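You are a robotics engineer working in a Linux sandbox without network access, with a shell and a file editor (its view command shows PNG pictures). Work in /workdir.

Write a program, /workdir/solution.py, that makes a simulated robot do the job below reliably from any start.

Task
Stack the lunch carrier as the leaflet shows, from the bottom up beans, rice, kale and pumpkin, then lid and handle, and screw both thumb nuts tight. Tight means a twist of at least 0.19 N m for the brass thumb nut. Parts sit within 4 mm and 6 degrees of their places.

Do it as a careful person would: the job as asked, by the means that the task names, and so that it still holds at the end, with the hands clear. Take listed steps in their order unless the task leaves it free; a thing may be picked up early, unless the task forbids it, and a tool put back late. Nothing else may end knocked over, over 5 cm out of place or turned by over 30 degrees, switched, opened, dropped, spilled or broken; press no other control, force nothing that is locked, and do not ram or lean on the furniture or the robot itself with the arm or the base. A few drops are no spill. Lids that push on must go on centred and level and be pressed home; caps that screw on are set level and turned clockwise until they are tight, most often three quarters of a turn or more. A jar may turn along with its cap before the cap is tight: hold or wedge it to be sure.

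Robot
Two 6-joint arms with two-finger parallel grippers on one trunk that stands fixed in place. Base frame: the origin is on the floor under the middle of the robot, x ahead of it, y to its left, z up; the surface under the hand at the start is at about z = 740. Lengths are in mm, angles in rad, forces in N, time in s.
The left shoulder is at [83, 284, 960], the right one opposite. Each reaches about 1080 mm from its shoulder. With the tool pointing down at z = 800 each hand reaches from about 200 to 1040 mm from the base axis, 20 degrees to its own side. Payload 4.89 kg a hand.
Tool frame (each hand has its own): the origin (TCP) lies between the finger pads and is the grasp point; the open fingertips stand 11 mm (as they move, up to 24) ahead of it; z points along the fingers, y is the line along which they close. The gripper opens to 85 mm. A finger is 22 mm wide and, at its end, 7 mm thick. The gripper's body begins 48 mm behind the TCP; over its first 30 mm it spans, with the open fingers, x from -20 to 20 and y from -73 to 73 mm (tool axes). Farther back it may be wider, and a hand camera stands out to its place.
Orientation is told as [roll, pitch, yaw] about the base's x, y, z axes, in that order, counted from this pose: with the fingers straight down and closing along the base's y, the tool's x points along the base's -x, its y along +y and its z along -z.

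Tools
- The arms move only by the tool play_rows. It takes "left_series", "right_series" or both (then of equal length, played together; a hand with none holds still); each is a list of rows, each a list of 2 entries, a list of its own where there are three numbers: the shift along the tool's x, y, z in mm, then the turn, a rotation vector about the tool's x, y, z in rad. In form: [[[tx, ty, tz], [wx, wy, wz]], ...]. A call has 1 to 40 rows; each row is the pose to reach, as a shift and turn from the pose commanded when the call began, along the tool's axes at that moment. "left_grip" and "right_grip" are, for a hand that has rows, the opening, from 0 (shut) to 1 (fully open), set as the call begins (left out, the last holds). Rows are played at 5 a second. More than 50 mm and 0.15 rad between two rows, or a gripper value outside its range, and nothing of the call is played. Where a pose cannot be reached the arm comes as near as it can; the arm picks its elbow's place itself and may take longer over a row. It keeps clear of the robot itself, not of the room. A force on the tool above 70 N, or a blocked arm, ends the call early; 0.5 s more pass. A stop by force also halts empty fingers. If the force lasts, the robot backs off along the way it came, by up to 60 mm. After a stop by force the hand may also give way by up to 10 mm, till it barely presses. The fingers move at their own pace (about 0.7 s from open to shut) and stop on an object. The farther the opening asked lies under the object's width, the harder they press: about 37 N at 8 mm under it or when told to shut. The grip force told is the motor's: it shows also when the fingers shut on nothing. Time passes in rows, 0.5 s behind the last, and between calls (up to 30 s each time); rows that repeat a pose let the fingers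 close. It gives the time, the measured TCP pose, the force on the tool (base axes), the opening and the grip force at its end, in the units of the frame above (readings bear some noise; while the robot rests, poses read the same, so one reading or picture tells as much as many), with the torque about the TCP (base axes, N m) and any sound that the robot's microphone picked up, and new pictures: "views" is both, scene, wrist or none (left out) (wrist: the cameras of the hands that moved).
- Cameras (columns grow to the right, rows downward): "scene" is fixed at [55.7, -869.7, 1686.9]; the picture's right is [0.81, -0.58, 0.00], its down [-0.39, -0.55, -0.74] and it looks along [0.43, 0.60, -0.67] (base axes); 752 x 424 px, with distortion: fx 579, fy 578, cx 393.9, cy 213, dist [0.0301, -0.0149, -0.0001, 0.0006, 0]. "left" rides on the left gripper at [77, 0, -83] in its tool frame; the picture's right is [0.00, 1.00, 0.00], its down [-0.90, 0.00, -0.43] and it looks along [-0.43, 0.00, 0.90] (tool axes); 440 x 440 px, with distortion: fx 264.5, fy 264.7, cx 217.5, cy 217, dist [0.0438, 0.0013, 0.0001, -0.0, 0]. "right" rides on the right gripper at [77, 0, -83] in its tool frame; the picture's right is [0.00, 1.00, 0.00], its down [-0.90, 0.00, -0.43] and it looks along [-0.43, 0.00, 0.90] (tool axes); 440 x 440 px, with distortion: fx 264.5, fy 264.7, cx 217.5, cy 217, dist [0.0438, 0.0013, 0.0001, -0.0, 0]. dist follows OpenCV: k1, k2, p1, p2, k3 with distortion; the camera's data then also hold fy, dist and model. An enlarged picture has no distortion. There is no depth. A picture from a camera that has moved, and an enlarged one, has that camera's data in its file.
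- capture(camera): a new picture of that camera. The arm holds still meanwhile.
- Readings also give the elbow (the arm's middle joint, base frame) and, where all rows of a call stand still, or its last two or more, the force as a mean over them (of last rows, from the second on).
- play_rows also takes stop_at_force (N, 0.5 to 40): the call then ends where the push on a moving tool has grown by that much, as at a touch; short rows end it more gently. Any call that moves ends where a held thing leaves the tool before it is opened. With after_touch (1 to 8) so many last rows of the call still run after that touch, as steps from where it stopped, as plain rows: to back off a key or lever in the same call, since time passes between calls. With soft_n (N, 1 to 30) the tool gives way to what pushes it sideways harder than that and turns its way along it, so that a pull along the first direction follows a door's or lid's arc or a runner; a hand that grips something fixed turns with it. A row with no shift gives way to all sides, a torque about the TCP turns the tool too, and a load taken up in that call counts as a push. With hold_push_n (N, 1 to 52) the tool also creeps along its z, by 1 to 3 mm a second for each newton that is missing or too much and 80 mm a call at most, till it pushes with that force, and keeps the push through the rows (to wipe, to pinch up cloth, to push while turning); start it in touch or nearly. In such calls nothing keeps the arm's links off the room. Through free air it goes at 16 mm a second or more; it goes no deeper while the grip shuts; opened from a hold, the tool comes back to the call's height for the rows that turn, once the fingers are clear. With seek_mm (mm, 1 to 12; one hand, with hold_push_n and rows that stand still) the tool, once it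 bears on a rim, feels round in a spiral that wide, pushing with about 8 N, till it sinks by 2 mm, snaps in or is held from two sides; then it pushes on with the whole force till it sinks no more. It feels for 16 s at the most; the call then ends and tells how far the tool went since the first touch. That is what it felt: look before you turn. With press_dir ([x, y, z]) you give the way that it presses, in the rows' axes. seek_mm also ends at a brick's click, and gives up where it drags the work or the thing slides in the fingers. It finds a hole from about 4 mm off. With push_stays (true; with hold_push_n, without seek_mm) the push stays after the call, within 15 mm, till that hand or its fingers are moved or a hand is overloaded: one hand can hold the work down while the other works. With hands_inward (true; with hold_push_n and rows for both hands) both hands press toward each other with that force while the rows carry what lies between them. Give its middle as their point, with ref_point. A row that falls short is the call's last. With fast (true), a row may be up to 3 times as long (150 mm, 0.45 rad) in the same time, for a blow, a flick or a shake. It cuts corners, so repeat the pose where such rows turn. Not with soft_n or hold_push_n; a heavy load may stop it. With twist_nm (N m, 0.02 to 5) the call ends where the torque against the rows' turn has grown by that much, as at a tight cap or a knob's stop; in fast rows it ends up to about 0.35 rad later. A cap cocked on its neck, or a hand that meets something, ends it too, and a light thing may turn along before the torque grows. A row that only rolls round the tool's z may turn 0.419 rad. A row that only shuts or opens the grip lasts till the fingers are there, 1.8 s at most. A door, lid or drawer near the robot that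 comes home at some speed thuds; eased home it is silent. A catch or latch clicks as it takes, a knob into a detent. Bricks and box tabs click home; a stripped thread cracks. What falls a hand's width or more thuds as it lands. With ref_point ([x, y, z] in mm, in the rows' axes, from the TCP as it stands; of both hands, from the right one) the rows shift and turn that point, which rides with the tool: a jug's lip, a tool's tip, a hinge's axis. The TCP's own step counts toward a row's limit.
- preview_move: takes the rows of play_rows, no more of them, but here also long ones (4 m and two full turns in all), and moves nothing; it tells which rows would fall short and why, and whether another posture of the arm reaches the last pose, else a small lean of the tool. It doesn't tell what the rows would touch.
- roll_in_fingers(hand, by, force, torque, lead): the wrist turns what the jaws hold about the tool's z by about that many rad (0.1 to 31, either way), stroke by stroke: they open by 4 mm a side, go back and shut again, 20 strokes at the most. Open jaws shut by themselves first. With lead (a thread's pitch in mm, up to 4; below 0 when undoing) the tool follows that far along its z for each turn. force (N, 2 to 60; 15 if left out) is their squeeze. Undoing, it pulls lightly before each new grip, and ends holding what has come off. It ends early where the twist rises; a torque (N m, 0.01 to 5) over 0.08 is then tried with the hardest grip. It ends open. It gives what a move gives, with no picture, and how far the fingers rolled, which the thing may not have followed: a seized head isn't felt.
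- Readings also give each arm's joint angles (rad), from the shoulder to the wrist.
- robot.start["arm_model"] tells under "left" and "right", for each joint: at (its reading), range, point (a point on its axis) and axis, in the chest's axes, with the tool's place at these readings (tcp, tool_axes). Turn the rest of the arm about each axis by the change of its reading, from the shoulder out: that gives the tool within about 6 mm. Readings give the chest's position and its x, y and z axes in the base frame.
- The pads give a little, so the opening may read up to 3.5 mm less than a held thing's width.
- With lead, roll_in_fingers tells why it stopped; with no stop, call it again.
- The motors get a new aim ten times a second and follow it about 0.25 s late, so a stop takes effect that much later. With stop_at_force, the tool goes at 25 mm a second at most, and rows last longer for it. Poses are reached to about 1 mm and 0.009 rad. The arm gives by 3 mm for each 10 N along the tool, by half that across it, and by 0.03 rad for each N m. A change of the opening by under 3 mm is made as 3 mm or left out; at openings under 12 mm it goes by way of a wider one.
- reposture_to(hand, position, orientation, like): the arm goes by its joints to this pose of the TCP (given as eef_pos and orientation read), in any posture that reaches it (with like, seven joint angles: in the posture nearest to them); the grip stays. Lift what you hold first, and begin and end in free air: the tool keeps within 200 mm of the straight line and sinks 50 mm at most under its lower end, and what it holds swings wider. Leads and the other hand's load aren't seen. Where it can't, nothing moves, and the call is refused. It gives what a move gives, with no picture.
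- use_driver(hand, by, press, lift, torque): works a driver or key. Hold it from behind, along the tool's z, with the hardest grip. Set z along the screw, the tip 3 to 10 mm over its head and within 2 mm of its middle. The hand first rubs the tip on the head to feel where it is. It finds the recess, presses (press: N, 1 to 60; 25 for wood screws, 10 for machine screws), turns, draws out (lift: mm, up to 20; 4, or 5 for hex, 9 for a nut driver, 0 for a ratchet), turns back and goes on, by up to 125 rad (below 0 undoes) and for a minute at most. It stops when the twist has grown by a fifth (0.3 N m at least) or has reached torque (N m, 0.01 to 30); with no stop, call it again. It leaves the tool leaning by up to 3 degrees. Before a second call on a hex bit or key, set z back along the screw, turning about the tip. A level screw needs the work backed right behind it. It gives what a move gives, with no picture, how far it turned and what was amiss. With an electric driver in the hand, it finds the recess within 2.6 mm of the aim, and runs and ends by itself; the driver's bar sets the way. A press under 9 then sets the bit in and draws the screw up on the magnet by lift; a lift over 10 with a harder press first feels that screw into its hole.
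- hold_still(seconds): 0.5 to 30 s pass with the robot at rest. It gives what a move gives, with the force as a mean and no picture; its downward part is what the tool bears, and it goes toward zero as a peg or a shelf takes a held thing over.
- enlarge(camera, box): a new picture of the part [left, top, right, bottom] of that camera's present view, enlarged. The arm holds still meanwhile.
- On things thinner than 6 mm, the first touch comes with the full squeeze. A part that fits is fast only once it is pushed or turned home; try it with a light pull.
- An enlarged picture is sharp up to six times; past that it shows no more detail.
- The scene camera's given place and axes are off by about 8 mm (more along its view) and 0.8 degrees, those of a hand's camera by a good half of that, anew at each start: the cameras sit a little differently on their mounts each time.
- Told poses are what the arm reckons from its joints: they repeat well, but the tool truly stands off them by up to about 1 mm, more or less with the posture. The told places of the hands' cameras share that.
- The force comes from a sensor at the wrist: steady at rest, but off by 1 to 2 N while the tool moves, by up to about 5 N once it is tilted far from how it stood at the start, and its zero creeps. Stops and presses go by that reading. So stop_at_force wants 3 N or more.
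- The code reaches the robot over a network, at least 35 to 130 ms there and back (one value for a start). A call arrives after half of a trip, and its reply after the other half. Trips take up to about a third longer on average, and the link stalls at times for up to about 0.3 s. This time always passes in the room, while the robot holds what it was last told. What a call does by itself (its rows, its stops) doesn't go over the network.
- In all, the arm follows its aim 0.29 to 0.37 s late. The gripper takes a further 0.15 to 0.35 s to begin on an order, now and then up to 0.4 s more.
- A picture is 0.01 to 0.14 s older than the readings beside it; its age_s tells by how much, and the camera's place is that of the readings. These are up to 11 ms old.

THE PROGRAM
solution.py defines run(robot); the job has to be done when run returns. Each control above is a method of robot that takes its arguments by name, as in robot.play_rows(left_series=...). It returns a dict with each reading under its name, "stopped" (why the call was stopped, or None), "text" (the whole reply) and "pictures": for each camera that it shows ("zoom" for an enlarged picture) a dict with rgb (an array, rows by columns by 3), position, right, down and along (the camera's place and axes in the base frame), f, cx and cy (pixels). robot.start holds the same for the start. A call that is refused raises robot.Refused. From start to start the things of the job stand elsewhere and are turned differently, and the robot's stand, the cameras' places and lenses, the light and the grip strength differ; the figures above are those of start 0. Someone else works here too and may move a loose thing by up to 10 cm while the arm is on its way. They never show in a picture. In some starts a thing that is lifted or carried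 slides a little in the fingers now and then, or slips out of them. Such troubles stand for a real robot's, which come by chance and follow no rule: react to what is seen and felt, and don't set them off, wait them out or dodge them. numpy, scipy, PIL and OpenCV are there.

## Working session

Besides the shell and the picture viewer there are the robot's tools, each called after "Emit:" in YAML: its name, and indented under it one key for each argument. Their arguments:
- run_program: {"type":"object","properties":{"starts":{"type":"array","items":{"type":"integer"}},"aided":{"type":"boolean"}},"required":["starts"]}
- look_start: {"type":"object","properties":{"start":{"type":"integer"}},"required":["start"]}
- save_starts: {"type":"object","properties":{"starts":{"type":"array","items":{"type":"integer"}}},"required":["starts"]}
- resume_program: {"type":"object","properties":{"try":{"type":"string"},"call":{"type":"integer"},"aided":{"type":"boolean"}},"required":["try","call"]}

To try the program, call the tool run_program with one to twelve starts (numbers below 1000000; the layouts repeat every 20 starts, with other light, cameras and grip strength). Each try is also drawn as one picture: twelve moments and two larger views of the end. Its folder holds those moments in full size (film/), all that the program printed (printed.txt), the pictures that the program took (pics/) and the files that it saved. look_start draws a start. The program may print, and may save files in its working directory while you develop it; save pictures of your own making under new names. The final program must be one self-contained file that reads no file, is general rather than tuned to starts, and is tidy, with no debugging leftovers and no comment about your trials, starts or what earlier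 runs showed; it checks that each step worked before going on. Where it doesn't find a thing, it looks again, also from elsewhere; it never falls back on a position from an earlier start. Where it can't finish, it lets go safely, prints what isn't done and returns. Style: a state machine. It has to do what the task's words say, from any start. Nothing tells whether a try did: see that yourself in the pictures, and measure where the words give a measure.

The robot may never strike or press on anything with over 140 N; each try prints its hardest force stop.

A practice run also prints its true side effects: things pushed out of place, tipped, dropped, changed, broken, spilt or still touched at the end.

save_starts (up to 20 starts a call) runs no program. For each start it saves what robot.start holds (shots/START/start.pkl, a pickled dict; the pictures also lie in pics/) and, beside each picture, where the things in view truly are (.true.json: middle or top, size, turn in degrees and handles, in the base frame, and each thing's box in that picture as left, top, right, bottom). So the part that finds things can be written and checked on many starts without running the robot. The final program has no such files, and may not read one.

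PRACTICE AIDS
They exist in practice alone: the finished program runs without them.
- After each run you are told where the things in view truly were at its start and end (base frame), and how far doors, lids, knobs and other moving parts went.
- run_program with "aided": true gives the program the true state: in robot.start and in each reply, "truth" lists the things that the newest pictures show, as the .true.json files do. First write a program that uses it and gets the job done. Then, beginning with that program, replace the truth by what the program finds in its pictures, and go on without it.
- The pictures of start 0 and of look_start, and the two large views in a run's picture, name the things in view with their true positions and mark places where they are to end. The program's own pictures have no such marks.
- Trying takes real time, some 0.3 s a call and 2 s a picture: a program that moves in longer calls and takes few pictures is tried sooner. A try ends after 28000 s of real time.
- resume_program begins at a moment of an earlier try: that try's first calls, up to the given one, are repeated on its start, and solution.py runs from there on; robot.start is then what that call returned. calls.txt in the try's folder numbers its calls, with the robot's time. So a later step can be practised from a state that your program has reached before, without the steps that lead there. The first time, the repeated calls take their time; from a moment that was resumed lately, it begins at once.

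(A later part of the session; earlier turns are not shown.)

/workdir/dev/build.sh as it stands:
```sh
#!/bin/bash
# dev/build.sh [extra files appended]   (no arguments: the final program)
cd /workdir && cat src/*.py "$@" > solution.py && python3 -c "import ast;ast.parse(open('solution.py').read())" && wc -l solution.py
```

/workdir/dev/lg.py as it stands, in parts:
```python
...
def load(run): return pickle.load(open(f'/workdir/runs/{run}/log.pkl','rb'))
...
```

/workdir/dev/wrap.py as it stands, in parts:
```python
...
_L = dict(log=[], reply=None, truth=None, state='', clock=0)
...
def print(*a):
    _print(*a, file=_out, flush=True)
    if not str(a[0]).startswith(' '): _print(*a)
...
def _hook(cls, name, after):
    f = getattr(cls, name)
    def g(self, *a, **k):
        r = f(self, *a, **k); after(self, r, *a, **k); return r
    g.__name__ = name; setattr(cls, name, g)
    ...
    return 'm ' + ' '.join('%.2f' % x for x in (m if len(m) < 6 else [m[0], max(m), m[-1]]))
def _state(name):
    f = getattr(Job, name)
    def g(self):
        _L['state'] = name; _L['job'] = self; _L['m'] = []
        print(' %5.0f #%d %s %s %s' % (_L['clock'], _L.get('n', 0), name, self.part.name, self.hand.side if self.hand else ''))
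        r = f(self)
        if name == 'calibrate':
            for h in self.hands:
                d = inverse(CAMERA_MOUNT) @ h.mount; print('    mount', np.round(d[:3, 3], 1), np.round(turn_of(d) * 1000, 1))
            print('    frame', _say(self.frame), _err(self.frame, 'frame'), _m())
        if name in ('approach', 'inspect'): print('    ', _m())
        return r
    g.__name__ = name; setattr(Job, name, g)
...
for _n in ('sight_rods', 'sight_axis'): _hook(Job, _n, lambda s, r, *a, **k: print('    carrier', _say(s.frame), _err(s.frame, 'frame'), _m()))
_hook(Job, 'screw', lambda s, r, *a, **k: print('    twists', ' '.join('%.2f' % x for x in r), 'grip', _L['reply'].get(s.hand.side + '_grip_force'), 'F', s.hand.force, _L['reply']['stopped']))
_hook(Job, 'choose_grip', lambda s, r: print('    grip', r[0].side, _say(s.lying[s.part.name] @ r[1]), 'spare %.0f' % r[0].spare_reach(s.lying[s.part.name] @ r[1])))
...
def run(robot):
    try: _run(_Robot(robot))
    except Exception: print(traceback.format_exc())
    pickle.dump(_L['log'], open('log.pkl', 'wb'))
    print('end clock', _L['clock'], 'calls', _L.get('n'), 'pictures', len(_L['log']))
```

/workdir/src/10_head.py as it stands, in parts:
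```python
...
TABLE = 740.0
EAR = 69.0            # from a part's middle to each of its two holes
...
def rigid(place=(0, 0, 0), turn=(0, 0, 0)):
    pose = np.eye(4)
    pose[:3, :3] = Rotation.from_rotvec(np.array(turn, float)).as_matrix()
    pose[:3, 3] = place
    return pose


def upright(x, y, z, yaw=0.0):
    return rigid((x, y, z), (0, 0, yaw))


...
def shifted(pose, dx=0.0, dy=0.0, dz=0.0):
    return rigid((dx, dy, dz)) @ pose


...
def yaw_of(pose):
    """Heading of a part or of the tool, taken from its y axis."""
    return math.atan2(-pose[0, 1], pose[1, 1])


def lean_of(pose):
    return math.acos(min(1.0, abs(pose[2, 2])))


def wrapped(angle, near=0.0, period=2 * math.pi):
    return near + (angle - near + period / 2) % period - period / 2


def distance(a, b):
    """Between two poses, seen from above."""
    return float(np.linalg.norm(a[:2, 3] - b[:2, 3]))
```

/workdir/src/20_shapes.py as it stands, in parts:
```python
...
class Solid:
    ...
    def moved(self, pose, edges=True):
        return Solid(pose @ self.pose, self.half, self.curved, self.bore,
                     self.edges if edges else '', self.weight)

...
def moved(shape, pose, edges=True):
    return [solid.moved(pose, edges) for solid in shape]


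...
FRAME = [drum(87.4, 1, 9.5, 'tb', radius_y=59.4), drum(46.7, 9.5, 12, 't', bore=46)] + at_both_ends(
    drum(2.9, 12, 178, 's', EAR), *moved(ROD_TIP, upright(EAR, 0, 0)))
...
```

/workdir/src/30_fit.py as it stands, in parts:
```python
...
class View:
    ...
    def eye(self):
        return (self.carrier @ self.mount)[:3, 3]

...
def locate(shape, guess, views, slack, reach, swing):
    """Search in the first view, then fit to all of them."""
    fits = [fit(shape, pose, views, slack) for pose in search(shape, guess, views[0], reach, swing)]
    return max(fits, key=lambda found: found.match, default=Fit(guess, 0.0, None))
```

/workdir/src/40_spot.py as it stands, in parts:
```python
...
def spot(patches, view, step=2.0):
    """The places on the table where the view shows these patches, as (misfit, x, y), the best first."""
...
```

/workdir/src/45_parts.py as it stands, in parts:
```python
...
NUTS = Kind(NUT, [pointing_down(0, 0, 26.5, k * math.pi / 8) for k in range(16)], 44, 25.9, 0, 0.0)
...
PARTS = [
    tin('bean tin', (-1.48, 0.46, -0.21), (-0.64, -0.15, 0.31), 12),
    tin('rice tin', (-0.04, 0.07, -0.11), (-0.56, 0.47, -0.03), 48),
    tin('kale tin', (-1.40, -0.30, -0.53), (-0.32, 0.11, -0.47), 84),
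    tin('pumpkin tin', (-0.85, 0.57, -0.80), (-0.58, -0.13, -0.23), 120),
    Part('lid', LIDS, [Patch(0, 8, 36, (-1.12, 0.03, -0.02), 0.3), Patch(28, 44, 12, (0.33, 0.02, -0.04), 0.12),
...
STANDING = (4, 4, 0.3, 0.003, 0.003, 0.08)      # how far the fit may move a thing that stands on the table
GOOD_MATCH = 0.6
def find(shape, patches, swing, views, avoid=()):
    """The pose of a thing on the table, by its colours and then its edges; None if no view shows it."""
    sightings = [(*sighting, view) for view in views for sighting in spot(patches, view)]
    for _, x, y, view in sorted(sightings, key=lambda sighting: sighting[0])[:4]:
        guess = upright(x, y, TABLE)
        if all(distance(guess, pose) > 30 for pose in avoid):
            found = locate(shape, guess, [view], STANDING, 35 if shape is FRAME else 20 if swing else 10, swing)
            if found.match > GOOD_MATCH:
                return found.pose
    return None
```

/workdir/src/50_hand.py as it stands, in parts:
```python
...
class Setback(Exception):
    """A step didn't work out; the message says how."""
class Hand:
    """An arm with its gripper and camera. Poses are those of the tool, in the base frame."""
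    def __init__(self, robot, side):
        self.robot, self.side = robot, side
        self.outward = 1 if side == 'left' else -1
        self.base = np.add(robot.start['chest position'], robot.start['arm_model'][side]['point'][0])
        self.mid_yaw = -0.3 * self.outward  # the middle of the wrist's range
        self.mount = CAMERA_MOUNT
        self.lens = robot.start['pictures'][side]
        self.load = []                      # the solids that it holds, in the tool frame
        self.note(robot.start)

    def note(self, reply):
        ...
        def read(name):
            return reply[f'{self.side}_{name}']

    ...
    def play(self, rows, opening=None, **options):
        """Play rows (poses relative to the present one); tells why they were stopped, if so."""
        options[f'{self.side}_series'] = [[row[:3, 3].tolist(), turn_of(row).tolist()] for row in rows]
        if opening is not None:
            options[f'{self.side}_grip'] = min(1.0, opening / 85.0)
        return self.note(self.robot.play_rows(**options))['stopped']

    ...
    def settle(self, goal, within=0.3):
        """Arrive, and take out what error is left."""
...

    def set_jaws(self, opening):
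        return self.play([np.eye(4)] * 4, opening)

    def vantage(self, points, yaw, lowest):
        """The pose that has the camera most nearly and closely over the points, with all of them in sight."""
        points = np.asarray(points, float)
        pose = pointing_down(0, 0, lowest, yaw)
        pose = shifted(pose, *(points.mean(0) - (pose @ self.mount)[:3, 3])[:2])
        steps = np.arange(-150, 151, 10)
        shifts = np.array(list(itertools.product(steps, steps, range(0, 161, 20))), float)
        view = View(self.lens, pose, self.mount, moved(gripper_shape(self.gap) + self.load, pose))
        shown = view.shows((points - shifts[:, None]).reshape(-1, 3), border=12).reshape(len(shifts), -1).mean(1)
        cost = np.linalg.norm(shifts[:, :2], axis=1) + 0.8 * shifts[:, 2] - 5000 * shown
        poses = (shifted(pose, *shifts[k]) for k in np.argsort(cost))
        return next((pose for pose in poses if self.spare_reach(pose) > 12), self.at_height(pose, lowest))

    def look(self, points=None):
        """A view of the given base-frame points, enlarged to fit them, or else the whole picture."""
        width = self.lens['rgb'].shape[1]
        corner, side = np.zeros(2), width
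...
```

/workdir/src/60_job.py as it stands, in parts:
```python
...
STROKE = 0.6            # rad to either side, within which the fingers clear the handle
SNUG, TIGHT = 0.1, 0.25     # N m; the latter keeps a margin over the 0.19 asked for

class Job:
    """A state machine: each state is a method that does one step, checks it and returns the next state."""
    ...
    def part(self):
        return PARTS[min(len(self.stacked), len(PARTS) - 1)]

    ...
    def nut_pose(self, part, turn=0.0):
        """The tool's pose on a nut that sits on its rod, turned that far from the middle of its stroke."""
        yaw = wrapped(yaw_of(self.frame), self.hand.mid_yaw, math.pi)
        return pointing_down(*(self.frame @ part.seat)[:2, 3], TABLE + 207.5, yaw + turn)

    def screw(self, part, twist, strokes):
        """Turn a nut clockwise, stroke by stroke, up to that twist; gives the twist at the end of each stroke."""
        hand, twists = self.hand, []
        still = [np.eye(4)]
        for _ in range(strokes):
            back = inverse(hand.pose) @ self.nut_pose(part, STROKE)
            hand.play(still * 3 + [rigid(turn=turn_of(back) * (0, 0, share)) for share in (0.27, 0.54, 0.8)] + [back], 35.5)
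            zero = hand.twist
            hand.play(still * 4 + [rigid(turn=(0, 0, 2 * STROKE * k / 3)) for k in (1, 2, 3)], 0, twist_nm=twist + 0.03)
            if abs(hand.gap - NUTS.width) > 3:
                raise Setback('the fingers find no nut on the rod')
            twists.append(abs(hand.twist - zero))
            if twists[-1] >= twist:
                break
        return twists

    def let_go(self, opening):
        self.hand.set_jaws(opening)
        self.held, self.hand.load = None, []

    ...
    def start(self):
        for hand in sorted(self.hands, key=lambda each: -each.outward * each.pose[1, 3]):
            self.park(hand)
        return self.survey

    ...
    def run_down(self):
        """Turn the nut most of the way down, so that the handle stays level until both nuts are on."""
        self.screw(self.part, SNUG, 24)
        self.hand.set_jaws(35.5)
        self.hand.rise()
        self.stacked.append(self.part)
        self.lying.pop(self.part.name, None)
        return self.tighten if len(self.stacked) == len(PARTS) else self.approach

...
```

Emit:
resume_program:
  try: "020_start34"
  call: 298
  aided: true

```text
start 34: the program ran to its end; ended at 608 s after 69 calls; force stops 0; side effects: carrier handle is still touched; picture: runs/022_start34/film.png
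truly, at the start (base frame, mm): lunch carrier frame middle [640.0, -79.0, 834.0], turned 170.0 degrees; blue bean tin middle [806.0, -296.0, 761.0], turned -87.0 degrees; red rice tin middle [717.0, 177.0, 761.0], turned -179.0 degrees; yellow kale tin middle [527.0, -343.0, 761.0], turned -62.0 degrees; green pumpkin tin middle [958.0, 216.0, 761.0], turned 2.0 degrees; lunch carrier lid middle [827.0, -29.0, 758.0], turned -83.0 degrees; lunch carrier handle middle [720.0, -541.0, 774.0], turned 101.0 degrees; brass thumb nut middle [770.0, 364.0, 748.0], turned 34.0 degrees; brass thumb nut middle [734.0, 312.0, 748.0], turned -103.0 degrees
truly, at the end (base frame, mm): lunch carrier frame middle [656.0, -117.0, 835.0], turned 167.0 degrees; blue bean tin middle [655.0, -116.0, 773.0], turned 167.0 degrees; red rice tin middle [655.0, -117.0, 809.0], turned 167.0 degrees; yellow kale tin middle [655.0, -118.0, 845.0], turned -13.0 degrees; green pumpkin tin middle [655.0, -118.0, 881.0], turned -13.0 degrees; lunch carrier lid middle [655.0, -118.0, 915.0], turned -13.0 degrees; lunch carrier handle middle [654.0, -118.0, 945.0], turned 167.0 degrees; brass thumb nut middle [770.0, 364.0, 748.0], turned 34.0 degrees; brass thumb nut middle [723.0, -132.0, 929.0], turned 15.0 degrees; lunch carrier leaflet middle [1054.0, -123.0, 873.0], turned -87.0 degrees
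0 [ 0.2 -0.1] [0.2 0.1] [-0.7  0.5  0.3] 0.04 24.8 [708.0, -91.0, 932.0] [640.0, -79.0] 170.0
1 [0.2 0.1] [-0.1  0.5] [ 0.2  2.2 -0.4] 0.05 25.7 
2 [-0.4 -0.7] [-0.1  0.1] [-1.1  4.1  0.5] 0.04 25.7 [708.0, -92.0, 931.0] [640.0, -79.0] 169.0
3 [-0.5 -1. ] [0.1 0.1] [-3.   3.4  0.4] 0.03 25.2 
4 [-0.5 -0.8] [ 0.1 -0.2] [0.8 3.  0.1] 0.04 25.7 [708.0, -92.0, 931.0] [641.0, -79.0] 169.0
5 [-0.3 -1.1] [ 0.1 -0.2] [ 0.6  2.9 -0.3] 0.02 26.0 
6 [-0.4 -1.1] [0.4 0. ] [ 0.8  2.6 -0.2] 0.03 25.7 [709.0, -91.0, 931.0] [641.0, -78.0] 169.0
7 [-1.  -0.7] [-0.1  1.1] [0.3 4.2 0.2] 0.04 25.7 
8 [ 0.1 -1.4] [ 0.1 -0.3] [0.9 2.4 0.5] 0.04 26.0 [709.0, -93.0, 930.0] [641.0, -79.0] 168.0
9 [-0.6 -1.6] [ 0.3 -0.5] [1.7 2.5 0.2] 0.02 25.7 
10 [-0.4 -0.8] [0.6 0.3] [4.4 1.5 0.4] 0.04 25.2 [710.0, -92.0, 930.0] [642.0, -78.0] 169.0
11 [-0.8 -1.2] [-0.1  0. ] [3.1 3.8 2. ] 0.04 26.0 
12 [-1.7 -1.5] [0.5 0.5] [4.2 3.7 1.7] 0.06 25.7 [711.0, -94.0, 929.0] [644.0, -79.0] 168.0
13 [-2.1 -2.1] [ 0.2 -0.9] [5.9 0.5 1. ] 0.06 25.2 
14 [-1.8 -1.7] [-0.4 -0.6] [4.6 1.2 0.1] 0.05 25.7 [713.0, -98.0, 929.0] [646.0, -81.0] 166.0
15 [-2.  -1.9] [ 0.9 -0.2] [6.  2.5 1.4] 0.08 25.2 
16 [-1.  -0.4] [-3.1  0.1] [-3.6  0.3 -1.4] 0.19 19.2 [719.0, -103.0, 929.0] [653.0, -84.0] 164.0
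17 [-0.9 -0.9] [3.4 1.4] [5.7 9.3 6. ] 0.2 2.4 
18 [ 1.3 -0.6] [ 2.5 -1.8] [ 0.3 -3.2 -6.4] 0.08 0.0 [731.0, -102.0, 935.0] [666.0, -103.0] -179.0
19 [-1.3 -0.5] [1.6 0.6] [ 3.5  0.8 -3.4] 0.06 0.0 
20 [-0.7  0.3] [1.9 0.1] [ 1.9  1.4 -5.9] 0.14 0.0 [731.0, -102.0, 934.0] [665.0, -102.0] -180.0
21 [-2.3 -1.5] [ 1.3 -0.9] [ 5.4 -1.7 -4.1] 0.14 0.0 
22 [-2.1  0.1] [1.8 0.1] [ 4.6  0.7 -2.7] 0.04 0.0 [721.0, -133.0, 929.0] [654.0, -117.0] 167.0
23 [-0.1  0.2] [3.7 0.1] [ 5.  -3.7 -3.1] 0.18 0.0 
24 [-1.9  0. ] [1.2 0.1] [ 3.6 -0.4 -2.4] 0.14 0.0 [722.0, -131.0, 929.0] [655.0, -117.0] 168.0
25 [-2.3 -0.4] [0.8 0. ] [ 4.8 -0.5 -1.6] 0.17 0.0 
26 [-1.4 -0.3] [1.4 0.6] [ 5.2 -0.4 -2.1] 0.19 0.0 [723.0, -132.0, 929.0] [656.0, -117.0] 167.0
```

```bash
cd /workdir && cat > dev/t2.py <<'EOF'


def run(robot):
    robot.start['pictures'] = robot.capture(camera='left')['pictures']
    robot.start.setdefault('chest position', [0, 0, 960]); robot.start.setdefault('arm_model', dict(left=dict(point=[[60, 420, 0]])))
    h = Hand(robot, 'left')
    def truth():
        tr = robot.capture(camera='left')['truth']
        t = [t for t in tr if 'nut' in t['name'] and t['centre'][2] > 800]
        f = [t for t in tr if 'frame' in t['name']]
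        return '%s %s %s' % (t[0]['centre'], f[0]['centre'][:2], f[0]['yaw'])
    I = np.eye(4); still = [I]
    yaw = wrapped(math.radians(-10.7), h.mid_yaw, math.pi)
    c = (upright(639.9, -78.1, 0, math.radians(-10.7)) @ upright(EAR, 0, 0))[:2, 3]
    for k in range(20):
        back = yaw_of(h.pose) - (yaw + STROKE)
        h.play(still * 3 + [rigid(turn=(0, 0, back * share)) for share in (0.25, 0.5, 0.75, 1)], 35.5)
        p0, f0 = h.pose[:3, 3] - (*c, 947.5), h.force
        opt = dict(soft_n=1) if k >= 8 else {}
        s = h.play(still * 4 + [rigid(turn=(0, 0, 2 * STROKE * k / 3)) for k in (1, 2, 3)], 0, twist_nm=0.13, **opt)
        print(k, np.round(p0, 1), np.round(h.pose[:3, 3] - (*c, 947.5), 1), np.round(h.force - f0, 1), '%.2f %.3f' % (yaw_of(h.pose) - yaw, lean_of(h.pose)), h.twist, h.gap, s or '', truth() if k % 4 == 3 else '')
EOF
dev/build.sh dev/t2.py
```

```text
1038 solution.py
```

Emit:
resume_program:
  try: "020_start34"
  call: 298
  aided: true

```text
start 34: the program ran to its end; ended at 562 s after 46 calls; force stops 0; side effects: carrier nut1 is still touched; picture: runs/023_start34/film.png
truly, at the start (base frame, mm): lunch carrier frame middle [640.0, -79.0, 834.0], turned 170.0 degrees; blue bean tin middle [806.0, -296.0, 761.0], turned -87.0 degrees; red rice tin middle [717.0, 177.0, 761.0], turned -179.0 degrees; yellow kale tin middle [527.0, -343.0, 761.0], turned -62.0 degrees; green pumpkin tin middle [958.0, 216.0, 761.0], turned 2.0 degrees; lunch carrier lid middle [827.0, -29.0, 758.0], turned -83.0 degrees; lunch carrier handle middle [720.0, -541.0, 774.0], turned 101.0 degrees; brass thumb nut middle [770.0, 364.0, 748.0], turned 34.0 degrees; brass thumb nut middle [734.0, 312.0, 748.0], turned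 -103.0 degrees
truly, at the end (base frame, mm): lunch carrier frame middle [640.0, -79.0, 834.0], turned 169.0 degrees; blue bean tin middle [639.0, -79.0, 773.0], turned 169.0 degrees; red rice tin middle [640.0, -79.0, 809.0], turned 170.0 degrees; yellow kale tin middle [640.0, -79.0, 845.0], turned -10.0 degrees; green pumpkin tin middle [639.0, -79.0, 881.0], turned -11.0 degrees; lunch carrier lid middle [640.0, -79.0, 914.0], turned -11.0 degrees; lunch carrier handle middle [639.0, -79.0, 944.0], turned 169.0 degrees; brass thumb nut middle [770.0, 364.0, 748.0], turned 34.0 degrees; brass thumb nut middle [708.0, -91.0, 928.0], turned -108.0 degrees; lunch carrier leaflet middle [1054.0, -123.0, 873.0], turned -87.0 degrees
0 [ 0.2  0.1 -0.1] [ 0.2  0.1 -0.1] [-0.6  0.   0.6] -0.60 0.005 0.03 24.8  
1 [ 0.2 -0.1  0.2] [0.2 0.1 0.1] [ 0.   0.1 -0.1] -0.60 0.003 0.02 25.7  
2 [0.2 0.  0.2] [0.3 0.  0.1] [-0.2 -0.6  0.2] -0.60 0.006 0.02 26.0  
3 [0.4 0.  0.2] [ 0.4 -0.1  0.1] [-0.3  0.   0.6] -0.60 0.007 0.02 25.2  [708.0, -91.0, 931.0] [640.0, -79.0] 169.0
4 [ 0.2 -0.4  0.1] [0.3 0.  0.1] [-0.1  0.7  0.8] -0.60 0.007 0.03 25.7  
5 [ 0.2 -0.4 -0.1] [ 0.1  0.2 -0.1] [0.3 0.4 0. ] -0.60 0.006 0.04 26.0  
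6 [-0.   0.1 -0.2] [0.2 0.1 0. ] [0.3 0.3 0.4] -0.60 0.004 0.04 25.7  
7 [0.1 0.  0.2] [0.3 0.1 0.1] [-0.1  0.   0.4] -0.60 0.004 0.02 25.2  [708.0, -91.0, 930.0] [640.0, -79.0] 169.0
8 [ 0.2 -0.1  0.2] [0.3 0.  0.1] [-0.3  0.1 -0.1] -0.60 0.004 0.01 25.7  
9 [ 0.3 -0.1  0.3] [0.3 0.  0.2] [-0.6 -0.3 -0.2] -0.60 0.005 0.04 26.0  
10 [ 0.3 -0.1  0.4] [0.4 0.  0.3] [-0.3 -0.2 -0.5] -0.60 0.005 0.03 25.2  
11 [ 0.4 -0.2  0.5] [ 0.4 -0.1  0.3] [-0.6 -0.6  0.3] -0.61 0.005 0.03 25.7  [708.0, -91.0, 930.0] [640.0, -79.0] 169.0
12 [ 0.4 -0.2  0.5] [ 0.4 -0.1  0.4] [ 0.1 -0.2  0.2] -0.60 0.007 0.02 26.0  
13 [ 0.3 -0.1  0.5] [0.4 0.  0.3] [ 0.1 -0.3  0.2] -0.60 0.005 0.02 25.7  
14 [ 0.2 -0.1  0.5] [0.3 0.  0.3] [-0.4  0.6 -0.1] -0.60 0.005 0.02 25.2  
15 [0.3 0.  0.5] [0.3 0.1 0.4] [ 0.4 -0.3 -0.4] -0.60 0.005 0.03 26.0  [708.0, -91.0, 929.0] [640.0, -79.0] 169.0
16 [0.2 0.  0.6] [0.3 0.  0.4] [0.  0.6 0.2] -0.60 0.005 0.02 25.7  
17 [0.3 0.1 0.5] [0.4 0.  0.4] [-0.2 -0.4  0.4] -0.60 0.006 0.03 25.2  
18 [ 0.2 -0.1  0.5] [0.3 0.  0.3] [-0.4  0.6  0.2] -0.60 0.008 0.02 25.7  
19 [0.3 0.1 0.3] [0.3 0.2 0. ] [-0.2 -0.1 -0.4] -0.60 0.010 0.02 26.0  [708.0, -91.0, 928.0] [640.0, -79.0] 169.0
```

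```bash
cd /workdir && sed -n 100,108p runs/020_start23/dev.txt; cat > dev/t2.py <<'EOF'


def run(robot):
    robot.start['pictures'] = robot.capture(camera='left')['pictures']
    robot.start.setdefault('chest position', [0, 0, 960]); robot.start.setdefault('arm_model', dict(left=dict(point=[[60, 420, 0]])))
    h = Hand(robot, 'left')
    last = {}
    note = h.note
    def note2(r): last.update(r); return note(r)
    h.note = note2
    def truth():
        tr = robot.capture(camera='left')['truth']
        t = [t for t in tr if 'nut' in t['name'] and t['centre'][2] > 800]
        f = [t for t in tr if 'frame' in t['name']]
        return '%s %s %s %s' % (t[0]['centre'], t[0]['yaw'], f[0]['centre'][:2], f[0]['yaw'])
    I = np.eye(4); still = [I]
    yaw = wrapped(math.radians(-6.8), h.mid_yaw, math.pi)
    c = h.pose[:2, 3].copy()
    print(h.pose[:3, 3], yaw_of(h.pose), truth())
    h.play([rigid((0, 0, h.pose[2, 3] - 947.5))], 35.5)
    pull = np.zeros(3)
    for k in range(36):
        back = yaw_of(h.pose) - (yaw + STROKE)
        shift = {2: (1.5, 0, 0), 9: (0, 1.5, 0)}.get(k, (0, 0, 0)) + h.pose[:3, :3].T @ pull
        rows = [rigid(turn=(0, 0, back * share)) for share in (0.25, 0.5, 0.75, 1)]
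        h.play(still * 3 + rows + [rigid(shift, (0, 0, back))], 35.5)
        p0, f0, t0 = h.pose[:3, 3] - (*c, 947.5), h.force, h.twist
        opt = dict(soft_n=1) if k < 9 else {}
        s = h.play(still * 4 + [rigid(turn=(0, 0, 2 * STROKE * k / 3)) for k in (1, 2, 3)], 0, twist_nm=0.3, **opt)
        F = (h.force - f0) * (1, 1, 0)
        pull = 0.15 * F if k >= 9 and np.linalg.norm(F) > 1.2 else np.zeros(3)
        print(k, np.round(p0, 1), np.round(h.pose[:3, 3] - (*c, 947.5), 1), np.round(h.force - f0, 1), '%.2f %.3f %.2f' % (yaw_of(h.pose) - yaw, lean_of(h.pose), h.twist - t0), h.gap, last['left_grip_force'], s or '', truth() if k % 6 == 5 or k > 28 else '')
    for k in range(3):
        back = yaw_of(h.pose) - (yaw + STROKE)
        h.play(still * 3 + [rigid(turn=(0, 0, back * share)) for share in (0.25, 0.5, 0.75, 1)], 35.5)
        r = h.note(robot.roll_in_fingers(hand='left', by=1.0, force=60, torque=0.3))
        print(r['text'][:330], '%.2f' % (yaw_of(h.pose) - yaw), truth())
EOF
dev/build.sh dev/t2.py
```

```text
     m 0.97
   349 #223 pick first nut left
    held (-0.0 -0.2 25.4 yaw 0.0 tilt -0.0 0.0) gap 25.9 err[0.2 0.1 0.8 0.0] m 0.81 0.85
   363 #232 align first nut left
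    carrier (574.8 -58.1 740.0 yaw -5.4 tilt 0.0 0.0) err[1.8 -1.1 0.0 0.6] m 0.77 0.83 0.77 0.51 0.74
    held (0.2 -0.2 25.2 yaw -0.0 tilt -0.4 -0.1) gap 25.9 err[-0.8 0.1 1.9 0.0] m 0.80
   375 #243 set_nut first nut left
    lower [14.   1.5  4. ] z 954.2 F [-0.3  0.1  0.1] stopped in row 7 (left hand): the force on the tool changed 
   382 #246 run_down first nut left
1054 solution.py
```

Emit:
resume_program:
  try: "020_start23"
  call: 246
  aided: true

```text
start 23: the program ran to its end; ended at 606 s after 95 calls; force stops 0; side effects: none; picture: runs/024_start23/film.png
truly, at the start (base frame, mm): lunch carrier frame middle [573.0, -57.0, 834.0], turned 174.0 degrees; blue bean tin middle [781.0, -365.0, 761.0], turned 175.0 degrees; red rice tin middle [588.0, 205.0, 761.0], turned -61.0 degrees; yellow kale tin middle [535.0, -267.0, 761.0], turned -82.0 degrees; green pumpkin tin middle [760.0, 208.0, 761.0], turned -106.0 degrees; lunch carrier lid middle [773.0, -163.0, 758.0], turned 105.0 degrees; lunch carrier handle middle [575.0, -395.0, 774.0], turned -175.0 degrees; brass thumb nut middle [902.0, 181.0, 748.0], turned 122.0 degrees; brass thumb nut middle [643.0, 357.0, 748.0], turned -89.0 degrees
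truly, at the end (base frame, mm): lunch carrier frame middle [575.0, -55.0, 834.0], turned 174.0 degrees; blue bean tin middle [574.0, -55.0, 773.0], turned 174.0 degrees; red rice tin middle [574.0, -55.0, 809.0], turned -6.0 degrees; yellow kale tin middle [575.0, -55.0, 845.0], turned 174.0 degrees; green pumpkin tin middle [576.0, -55.0, 881.0], turned -6.0 degrees; lunch carrier lid middle [576.0, -55.0, 917.0], turned 174.0 degrees; lunch carrier handle middle [579.0, -55.0, 947.0], turned 174.0 degrees; brass thumb nut middle [644.0, -63.0, 925.0], turned 78.0 degrees; lunch carrier leaflet middle [1017.0, -78.0, 873.0], turned -90.0 degrees
 -2.6] [ 0.4  1.6 -2.8] [ 0.4 -0.2 -0.4] -0.60 0.002 0.00 25.1 19.9  
26 [ 0.3  1.5 -2.7] [ 0.3  1.7 -2.8] [ 0.8 -0.1  0.2] -0.61 0.004 0.05 25.9 20.3  
27 [ 0.2  1.6 -2.7] [ 0.3  1.7 -2.8] [-0.1 -0.8 -0.5] -0.60 0.005 -0.02 25.9 19.7  
28 [ 0.2  1.6 -3. ] [ 0.   1.7 -3.1] [-0.3 -0.7  0. ] -0.60 0.004 0.00 25.1 19.6  
29 [ 0.8  1.1 -3.1] [ 0.3  1.6 -3. ] [-0.5  0.2  0.4] -0.60 0.006 0.03 25.7 19.6  [644.0, -63.0, 926.0] 176.0 [575.0, -56.0] 174.0
30 [ 0.2  1.6 -3. ] [ 0.4  1.5 -3.1] [-0.4  0.7  0.7] -0.60 0.006 0.02 25.9 20.6  [644.0, -63.0, 926.0] 107.0 [575.0, -56.0] 174.0
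31 [ 0.3  1.5 -2.6] [ 0.4  1.5 -2.8] [-0.5 -0.7 -0.9] -0.60 0.008 0.04 25.7 20.1  [644.0, -63.0, 926.0] 38.0 [575.0, -56.0] 174.0
32 [ 0.4  1.3 -2.7] [ 0.4  1.5 -2.9] [0.8 1.4 0.3] -0.60 0.005 0.08 25.1 19.9  [644.0, -63.0, 926.0] -28.0 [575.0, -56.0] 174.0
33 [ 0.4  1.4 -3.1] [ 0.8  1.4 -3. ] [-0.1 -0.3 -0.9] -0.60 0.004 0.11 25.9 19.7  [644.0, -63.0, 926.0] -97.0 [575.0, -55.0] 174.0
34 [ 0.8  1.4 -3.1] [ 0.5  1.6 -3.1] [ 0.3  0.  -0.2] -0.60 0.004 0.14 25.9 19.6  [644.0, -63.0, 925.0] -165.0 [575.0, -55.0] 174.0
35 [ 0.5  1.6 -3.2] [ 0.4  1.7 -3.2] [ 0.1  0.  -0.2] -0.40 0.004 -0.11 25.1 19.4 stopped in row 7 (left hand): the torque grew by the amount asked; the commanded pose is now the measured one [644.0, -63.0, 925.0] 137.0 [575.0, -55.0] 174.0
clock: 586.2
left_eef_pos: [643.5, -62.9, 944.4]
left_orientation: [0.002, -0.003, -0.515]
left_contact_force: [0.3, 0.3, 0.5]
left_mean force: [0.18, 0.3, 0.26]
left_moment: [-0.06, 0.07, 0.0]
left_finger_gap: 38.3
left_grip_force: 0.0
left_joint angles: [0.515, 0.679, 0.0, 1.162, 1.845, 1.573, 0.0]
left_elbow: [288.9, 283.2, 1 -0.40 [644.0, -63.0, 925.0] 108.0 [575.0, -55.0] 174.0
clock: 596.2
left_eef_pos: [642.8, -62.3, 944.2]
left_orientation: [0.0, -0.005, -0.519]
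left_contact_force: [0.0, -0.5, 0.1]
left_mean force: [0.07, -0.41, -0.06]
left_moment: [0.06, 0.03, 0.02]
left_finger_gap: 38.9
left_grip_force: 0.0
left_joint angles: [0.513, 0.675, 0.0, 1.168, 1.848, 1.571, -0.005]
left_elbow: [288.1, 283 -0.40 [644.0, -63.0, 925.0] 80.0 [575.0, -55.0] 174.0
clock: 606.3
left_eef_pos: [642.6, -62.1, 944.5]
left_orientation: [0.0, 0.002, -0.519]
left_contact_force: [0.2, 0.2, 0.1]
left_mean force: [0.68, -0.21, 0.02]
left_moment: [-0.03, 0.05, 0.02]
left_finger_gap: 39.7
left_grip_force: 0.0
left_joint angles: [0.513, 0.679, 0.0, 1.159, 1.836, 1.571, -0.005]
left_elbow: [289.1, 282.9 -0.40 [644.0, -63.0, 925.0] 78.0 [575.0, -55.0] 174.0
```

```bash
cd /workdir && head -28 runs/024_start23/printed.txt | cut -c1-170; python3 - <<'EOF'
import re
t=open('/workdir/runs/024_start23/printed.txt').read()
print([l for l in t.split('\n') if 'roll' in l or 'stopp' in l][-5:])
EOF
```

```text
[643.1 -64.6 949.4] -0.6979999999999998 [643.0, -64.0, 932.0] 83.0 [574.0, -56.0] 174.0
0 [ 1.3  0.2 -2.7] [ 0.6 -0.4 -2.9] [-1.  -3.5 -1. ] -0.60 0.006 0.02 25.7 19.6  
1 [ 1.4  0.3 -3. ] [ 1.3 -0.8 -3. ] [-1.1 -3.3 -0.2] -0.60 0.007 0.03 24.8 19.6  
2 [-0.3  0.9 -3.2] [ 0.2  0.4 -3.2] [-0.8  0.5  1.1] -0.60 0.007 0.02 25.7 19.6  
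3 [ 0.2  0.4 -3.4] [ 0.1  0.5 -3.5] [ 0.3 -0.8  0.3] -0.60 0.004 0.02 25.7 19.3  
4 [ 0.   0.4 -3.4] [ 0.   0.5 -3.5] [ 0.9 -1.5 -0.5] -0.60 0.010 0.00 25.1 20.2  
5 [ 0.   0.6 -3.3] [ 0.   0.6 -3.4] [ 0.2  0.3 -0.1] -0.60 0.003 0.02 25.1 20.1  [643.0, -64.0, 931.0] 30.0 [575.0, -56.0] 174.0
6 [-0.1  0.5 -3.3] [-0.1  0.7 -3.4] [ 0.1 -0.1  1.1] -0.60 0.004 0.02 25.7 20.1  
7 [-0.2  0.6 -3.5] [-0.2  0.7 -3.5] [-0.1  2.   0. ] -0.60 0.003 0.03 25.7 19.4  
8 [-0.9 -0.3 -3. ] [-0.8  1.2 -3. ] [0.3 1.4 0.6] -0.59 0.004 0.02 25.1 20.1  
9 [-0.2  1.7 -2.7] [ 0.5  1.4 -2.7] [ 2.8 -2.1 -0.7] -0.60 0.004 0.04 25.7 20.1  
10 [ 0.6  1.4 -2.7] [ 0.5  1.3 -2.8] [-0.1 -0.3 -0.6] -0.60 0.001 0.00 25.7 20.2  
11 [ 0.8  2.1 -2.9] [ 0.4  1.1 -3. ] [ 0.1  0.1 -0.3] -0.60 0.004 0.03 25.1 19.5  [644.0, -63.0, 930.0] -24.0 [575.0, -56.0] 174.0
12 [ 0.3  1.  -3. ] [ 0.3  1.2 -3. ] [ 0.3  0.3 -0.5] -0.60 0.006 0.04 25.7 19.7  
13 [ 0.   1.4 -2.2] [ 0.1  1.5 -2.3] [0.2 0.3 0.7] -0.60 0.004 0.00 25.9 19.6  
14 [ 0.   1.6 -2.3] [ 0.1  1.6 -2.4] [-0.3  0.4  0.3] -0.60 0.005 0.02 25.7 20.1  
15 [ 0.9  1.1 -2.6] [ 0.7  1.1 -2.6] [-1.1  0.9  0.6] -0.60 0.005 0.02 25.1 19.8  
16 [ 0.6  1.1 -2.7] [ 0.5  1.4 -2.9] [0.1 0.3 0. ] -0.60 0.005 0.04 25.9 19.8  
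17 [ 0.4  1.4 -3. ] [ 0.4  1.1 -3.3] [-1.   0.8 -1. ] -0.60 0.005 0.00 25.7 19.9  [644.0, -63.0, 929.0] -78.0 [575.0, -56.0] 174.0
18 [ 0.4  1.3 -2.5] [ 0.4  1.5 -2.6] [0.  0.6 0.4] -0.60 0.005 -0.03 24.8 19.2  
19 [ 0.3  1.5 -2.6] [ 0.3  1.5 -2.7] [-2.5 -0.5  0.6] -0.60 0.005 -0.01 25.7 20.0  
20 [ 0.2  1.6 -2.8] [ 0.4  1.5 -2.6] [ 3.2 -1.2  0.4] -0.60 0.002 0.02 25.9 19.6  
21 [ 0.2  1.6 -2.5] [ 0.3  1.6 -2.6] [1.1 0.8 0. ] -0.60 0.002 0.03 25.1 19.7  
22 [ 0.3  1.6 -2.5] [ 0.4  1.6 -2.6] [0.1 0.  0. ] -0.60 0.002 -0.01 25.7 20.1  
23 [ 0.3  1.6 -2.6] [ 0.3  1.6 -2.7] [ 0.6 -0.8  0.2] -0.60 0.003 -0.01 25.9 19.8  [644.0, -63.0, 927.0] -130.0 [575.0, -56.0] 174.0
24 [ 0.3  1.6 -2.6] [ 0.3  1.6 -2.7] [-0.6  0.1  0.3] -0.60 0.005 0.02 25.7 20.2  
25 [ 0.2  1.6 -2.6] [ 0.4  1.6 -2.8] [ 0.4 -0.2 -0.4] -0.60 0.002 0.00 25.1 19.9  
26 [ 0.3  1.5 -2.7] [ 0.3  1.7 -2.8] [ 0.8 -0.1  0.2] -0.61 0.004 0.05 25.9 20.3  
['35 [ 0.5  1.6 -3.2] [ 0.4  1.7 -3.2] [ 0.1  0.  -0.2] -0.40 0.004 -0.11 25.1 19.4 stopped in row 7 (left hand): the torque grew by the amount asked; the commanded pose is now the measured one [644.0, -63.0, 925.0] 137.0 [575.0, -55.0] 174.0']
```

```bash
cd /workdir
python3 - <<'EOF'
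import re
p='/workdir/src/45_parts.py'; s=open(p).read()
s=s.replace("""    sightings = [(*sighting, view) for view in views for sighting in spot(patches, view)]
    for _, x, y, view in sorted(sightings, key=lambda sighting: sighting[0])[:4]:
        guess = upright(x, y, TABLE)
        if all(distance(guess, pose) > 30 for pose in avoid):
            found = locate(shape, guess, [view], STANDING, 35 if shape is FRAME else 20 if swing else 10, swing)
            if found.match > GOOD_MATCH:
                return found.pose
    return None
""","""    sightings = [(misfit, upright(x, y, TABLE), view) for view in views for misfit, x, y in spot(patches, view)]
    sightings = [each for each in sightings if all(distance(each[1], pose) > 24 for pose in avoid)]
    for _, guess, view in sorted(sightings, key=lambda sighting: sighting[0])[:4]:
        found = locate(shape, guess, [view], STANDING, 35 if shape is FRAME else 20 if swing else 10, swing)
        if found.match > GOOD_MATCH:
            return found.pose
    return None
""")
open(p,'w').write(s)

p='/workdir/src/50_hand.py'; s=open(p).read()
s=s.replace("""    def set_jaws(self, opening):
        return self.play([np.eye(4)] * 4, opening)
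""","""    def set_jaws(self, opening):
        return self.play([np.eye(4)] * 4, opening)

    def stroke(self, first_yaw, angle, opening, twist):
        \"\"\"Open, turn back to the first yaw, shut and turn clockwise by the angle or up to the twist.

        Gives the angle turned, and whether the twist was reached. The hand makes its way to the
        axis of what it turns, stroke by stroke, by yielding to the side force at the end of each.
        \"\"\"
        still = [np.eye(4)]
        back = wrapped(yaw_of(self.pose) - first_yaw)
        rows = [rigid(turn=(0, 0, back * k / 4)) for k in (1, 2, 3, 4)]
        self.play(still * 3 + rows + [rigid(self.yielding @ self.pose[:3, :3], (0, 0, back))], opening)
        unloaded = self.force
        stopped = self.play(still * 4 + [rigid(turn=(0, 0, angle * k / 3)) for k in (1, 2, 3)], 0, twist_nm=twist)
        push = (self.force - unloaded) * (1, 1, 0)
        self.yielding = 0.2 * push if np.linalg.norm(push) > 1.2 and not stopped else np.zeros(3)
        return wrapped(first_yaw - yaw_of(self.pose)), bool(stopped)
""")
s=s.replace("""        self.note(robot.start)
""","""        self.yielding = np.zeros(3)         # the shift to make before the next stroke
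        self.note(robot.start)
""")
open(p,'w').write(s)

p='/workdir/src/60_job.py'; s=open(p).read()
a=s.index("    def screw(self"); b=s.index("    def let_go(")
s=s[:a]+'''    def screw(self, part, twist, strokes):
        """Turn a nut clockwise, up to that twist; gives the angle turned and whether the twist was reached."""
        hand, total = self.hand, 0.0
        for _ in range(strokes):
            angle, reached = hand.stroke(yaw_of(self.nut_pose(part, STROKE)), 2 * STROKE, 35.5, twist)
            if abs(hand.gap - NUTS.width) > 3:
                raise Setback('the fingers find no nut on the rod')
            total += angle
            if reached:
                return total, True
        return total, False

'''+s[b:]
s=s.replace('''        self.screw(self.part, SNUG, 24)
''','''        self.hand.settle(shifted(self.hand.pose, dz=self.nut_pose(self.part)[2, 3] - self.hand.pose[2, 3]))
        self.screw(self.part, SNUG, 24)
''')
s=s.replace("SNUG, TIGHT = 0.1, 0.25","SNUG, TIGHT = 0.13, 0.3")
open(p,'w').write(s)

p='/workdir/dev/wrap.py'; s=open(p).read()
s=s.replace("""        r = f(self)
        if name == 'calibrate':""","""        _snap(self, name)
        r = f(self)
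        if name == 'calibrate':""")
s=s.replace("def _state(name):","""def _snap(job, name):
    d = {k: v for k, v in job.__dict__.items() if k not in ('robot', 'views', 'hands', 'hand', 'stacked')}
    hs = [{k: v for k, v in h.__dict__.items() if k not in ('robot', 'load', 'lens')} for h in job.hands]
    _L.setdefault('snaps', {}).setdefault(_L.get('n', 0), (name, pickle.dumps((d, hs, len(job.stacked), job.hand and job.hand.side))))
    _L['lens'] = [{k: v for k, v in h.lens.items() if k in ('rgb', 'f', 'cx', 'cy')} for h in job.hands]
def _restore(robot, run, n):
    snaps, lens = pickle.load(open(f'/workdir/runs/{run}/snaps.pkl', 'rb'))
    name, blob = snaps[n]; d, hs, count, side = pickle.loads(blob)
    job = Job.__new__(Job); job.__dict__.update(d); job.robot = robot; job.views = []; job.hands = []; job.stacked = PARTS[:count]
    reply = robot.hold_still(seconds=0.5)
    for h, l in zip(hs, lens):
        hand = Hand.__new__(Hand); hand.__dict__.update(h); hand.robot = robot; hand.lens = l; hand.load = []; hand.note(reply); job.hands.append(hand)
    job.hand = next((h for h in job.hands if h.side == side), None)
    if job.held is not None: job.hand.load = moved(job.part.kind.shape, job.held)
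    _L['job'] = job
    return job, name
def _state(name):""")
s=s.replace("""_hook(Job, 'screw', lambda s, r, *a, **k: print('    twists', ' '.join('%.2f' % x for x in r), 'grip', _L['reply'].get(s.hand.side + '_grip_force'), 'F', s.hand.force, _L['reply']['stopped']))""",
"""def _stroked(s, r, *a): _L.setdefault('st', []).append('%.2f/%.2f/%.0f' % (r[0], s.twist, np.linalg.norm(s.force[:2])) if r[1] or abs(s.twist) > 0.07 or np.linalg.norm(s.force[:2]) > 3 else '.')
_hook(Hand, 'stroke', _stroked)
_hook(Job, 'screw', lambda s, r, part, *a, **k: print('    screw', part.name, a, ' '.join(_L.pop('st', [])), '-> %.2f %s' % r, 'grip', _L['reply'].get(s.hand.side + '_grip_force'), 'z %.1f' % s.hand.pose[2, 3]))""")
s=s.replace("""    pickle.dump(_L['log'], open('log.pkl', 'wb'))
""","""    pickle.dump(_L['log'], open('log.pkl', 'wb')); pickle.dump((_L.get('snaps'), _L.get('lens')), open('snaps.pkl', 'wb'))
""")
open(p,'w').write(s)
EOF
dev/build.sh dev/wrap.py
```

```text
1123 solution.py
```

Emit:
run_program:
  starts: [23,34,35]
  aided: true

```text
start 23: the program ran to its end; ended at 328 s after 203 calls; force stops 0; side effects: none; picture: runs/025_start23/film.png
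truly, at the start (base frame, mm): lunch carrier frame middle [573.0, -57.0, 834.0], turned 174.0 degrees; blue bean tin middle [781.0, -365.0, 761.0], turned 175.0 degrees; red rice tin middle [588.0, 205.0, 761.0], turned -61.0 degrees; yellow kale tin middle [535.0, -267.0, 761.0], turned -82.0 degrees; green pumpkin tin middle [760.0, 208.0, 761.0], turned -106.0 degrees; lunch carrier lid middle [773.0, -163.0, 758.0], turned 105.0 degrees; lunch carrier handle middle [575.0, -395.0, 774.0], turned -175.0 degrees; brass thumb nut middle [902.0, 181.0, 748.0], turned 122.0 degrees; brass thumb nut middle [643.0, 357.0, 748.0], turned -89.0 degrees
truly, at the end (base frame, mm): lunch carrier frame middle [573.0, -57.0, 834.0], turned 174.0 degrees; blue bean tin middle [573.0, -58.0, 773.0], turned 174.0 degrees; red rice tin middle [574.0, -57.0, 809.0], turned -6.0 degrees; yellow kale tin middle [573.0, -57.0, 845.0], turned -6.0 degrees; green pumpkin tin middle [573.0, -58.0, 881.0], turned -6.0 degrees; lunch carrier lid middle [768.0, -150.0, 759.0], turned 115.0 degrees; lunch carrier handle middle [575.0, -395.0, 774.0], turned -175.0 degrees; brass thumb nut middle [902.0, 181.0, 748.0], turned 122.0 degrees; brass thumb nut middle [643.0, 357.0, 748.0], turned -89.0 degrees; lunch carrier leaflet middle [1017.0, -78.0, 873.0], turned -90.0 degrees
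bean tin: it stopped 98 mm over its seat
kale tin: the right hand did not arrive (stopped in row 9 (right hand): the held thing left the tool; the commanded pose is now the measured one)
lid: the right hand did not arrive (stopped in row 1 (right hand): the held thing left the tool; the commanded pose is now the measured one)
lid: the right hand did not arrive (stopped in row 5 (right hand): the held thing left the tool; the commanded pose is now the measured one)
end clock 327.9 calls 203 pictures 63

start 34: the program ran to its end; ended at 903 s after 486 calls; force stops 0; side effects: none; picture: runs/025_start34/film.png
truly, at the start (base frame, mm): lunch carrier frame middle [640.0, -79.0, 834.0], turned 170.0 degrees; blue bean tin middle [806.0, -296.0, 761.0], turned -87.0 degrees; red rice tin middle [717.0, 177.0, 761.0], turned -179.0 degrees; yellow kale tin middle [527.0, -343.0, 761.0], turned -62.0 degrees; green pumpkin tin middle [958.0, 216.0, 761.0], turned 2.0 degrees; lunch carrier lid middle [827.0, -29.0, 758.0], turned -83.0 degrees; lunch carrier handle middle [720.0, -541.0, 774.0], turned 101.0 degrees; brass thumb nut middle [770.0, 364.0, 748.0], turned 34.0 degrees; brass thumb nut middle [734.0, 312.0, 748.0], turned -103.0 degrees
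truly, at the end (base frame, mm): lunch carrier frame middle [640.0, -78.0, 834.0], turned 170.0 degrees; blue bean tin middle [640.0, -79.0, 773.0], turned 170.0 degrees; red rice tin middle [641.0, -79.0, 809.0], turned 170.0 degrees; yellow kale tin middle [641.0, -78.0, 845.0], turned -10.0 degrees; green pumpkin tin middle [640.0, -78.0, 881.0], turned -11.0 degrees; lunch carrier lid middle [640.0, -79.0, 913.0], turned -11.0 degrees; lunch carrier handle middle [639.0, -78.0, 944.0], turned 170.0 degrees; brass thumb nut middle [572.0, -66.0, 926.0], turned -108.0 degrees; brass thumb nut middle [708.0, -91.0, 926.0], turned -125.0 degrees
pumpkin tin: the left hand did not arrive (stopped in row 5 (left hand): the held thing left the tool; the commanded pose is now the measured one)
lid: it is not where it was seen
end clock 903.3 calls 486 pictures 99

start 35: the program ran to its end; ended at 1042 s after 520 calls; force stops 0; side effects: none; picture: runs/025_start35/film.png
truly, at the start (base frame, mm): lunch carrier frame middle [513.0, 13.0, 834.0], turned -25.0 degrees; blue bean tin middle [787.0, -251.0, 761.0], turned -90.0 degrees; red rice tin middle [843.0, 331.0, 761.0], turned 153.0 degrees; yellow kale tin middle [596.0, -203.0, 761.0], turned -88.0 degrees; green pumpkin tin middle [770.0, 124.0, 761.0], turned -99.0 degrees; lunch carrier lid middle [789.0, -65.0, 758.0], turned -83.0 degrees; lunch carrier handle middle [708.0, -429.0, 774.0], turned -164.0 degrees; brass thumb nut middle [610.0, 273.0, 748.0], turned 10.0 degrees; brass thumb nut middle [598.0, 400.0, 748.0], turned -97.0 degrees
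truly, at the end (base frame, mm): lunch carrier frame middle [514.0, 13.0, 834.0], turned -27.0 degrees; blue bean tin middle [515.0, 14.0, 773.0], turned 153.0 degrees; red rice tin middle [515.0, 13.0, 809.0], turned 153.0 degrees; yellow kale tin middle [515.0, 13.0, 844.0], turned -27.0 degrees; green pumpkin tin middle [515.0, 12.0, 880.0], turned -27.0 degrees; lunch carrier lid middle [514.0, 13.0, 913.0], turned -28.0 degrees; lunch carrier handle middle [513.0, 13.0, 944.0], turned 153.0 degrees; brass thumb nut middle [453.0, 45.0, 926.0], turned -84.0 degrees; brass thumb nut middle [576.0, -19.0, 926.0], turned -156.0 degrees
bean tin: the fingers met something on their way down
end clock 1041.5 calls 520 pictures 97
```

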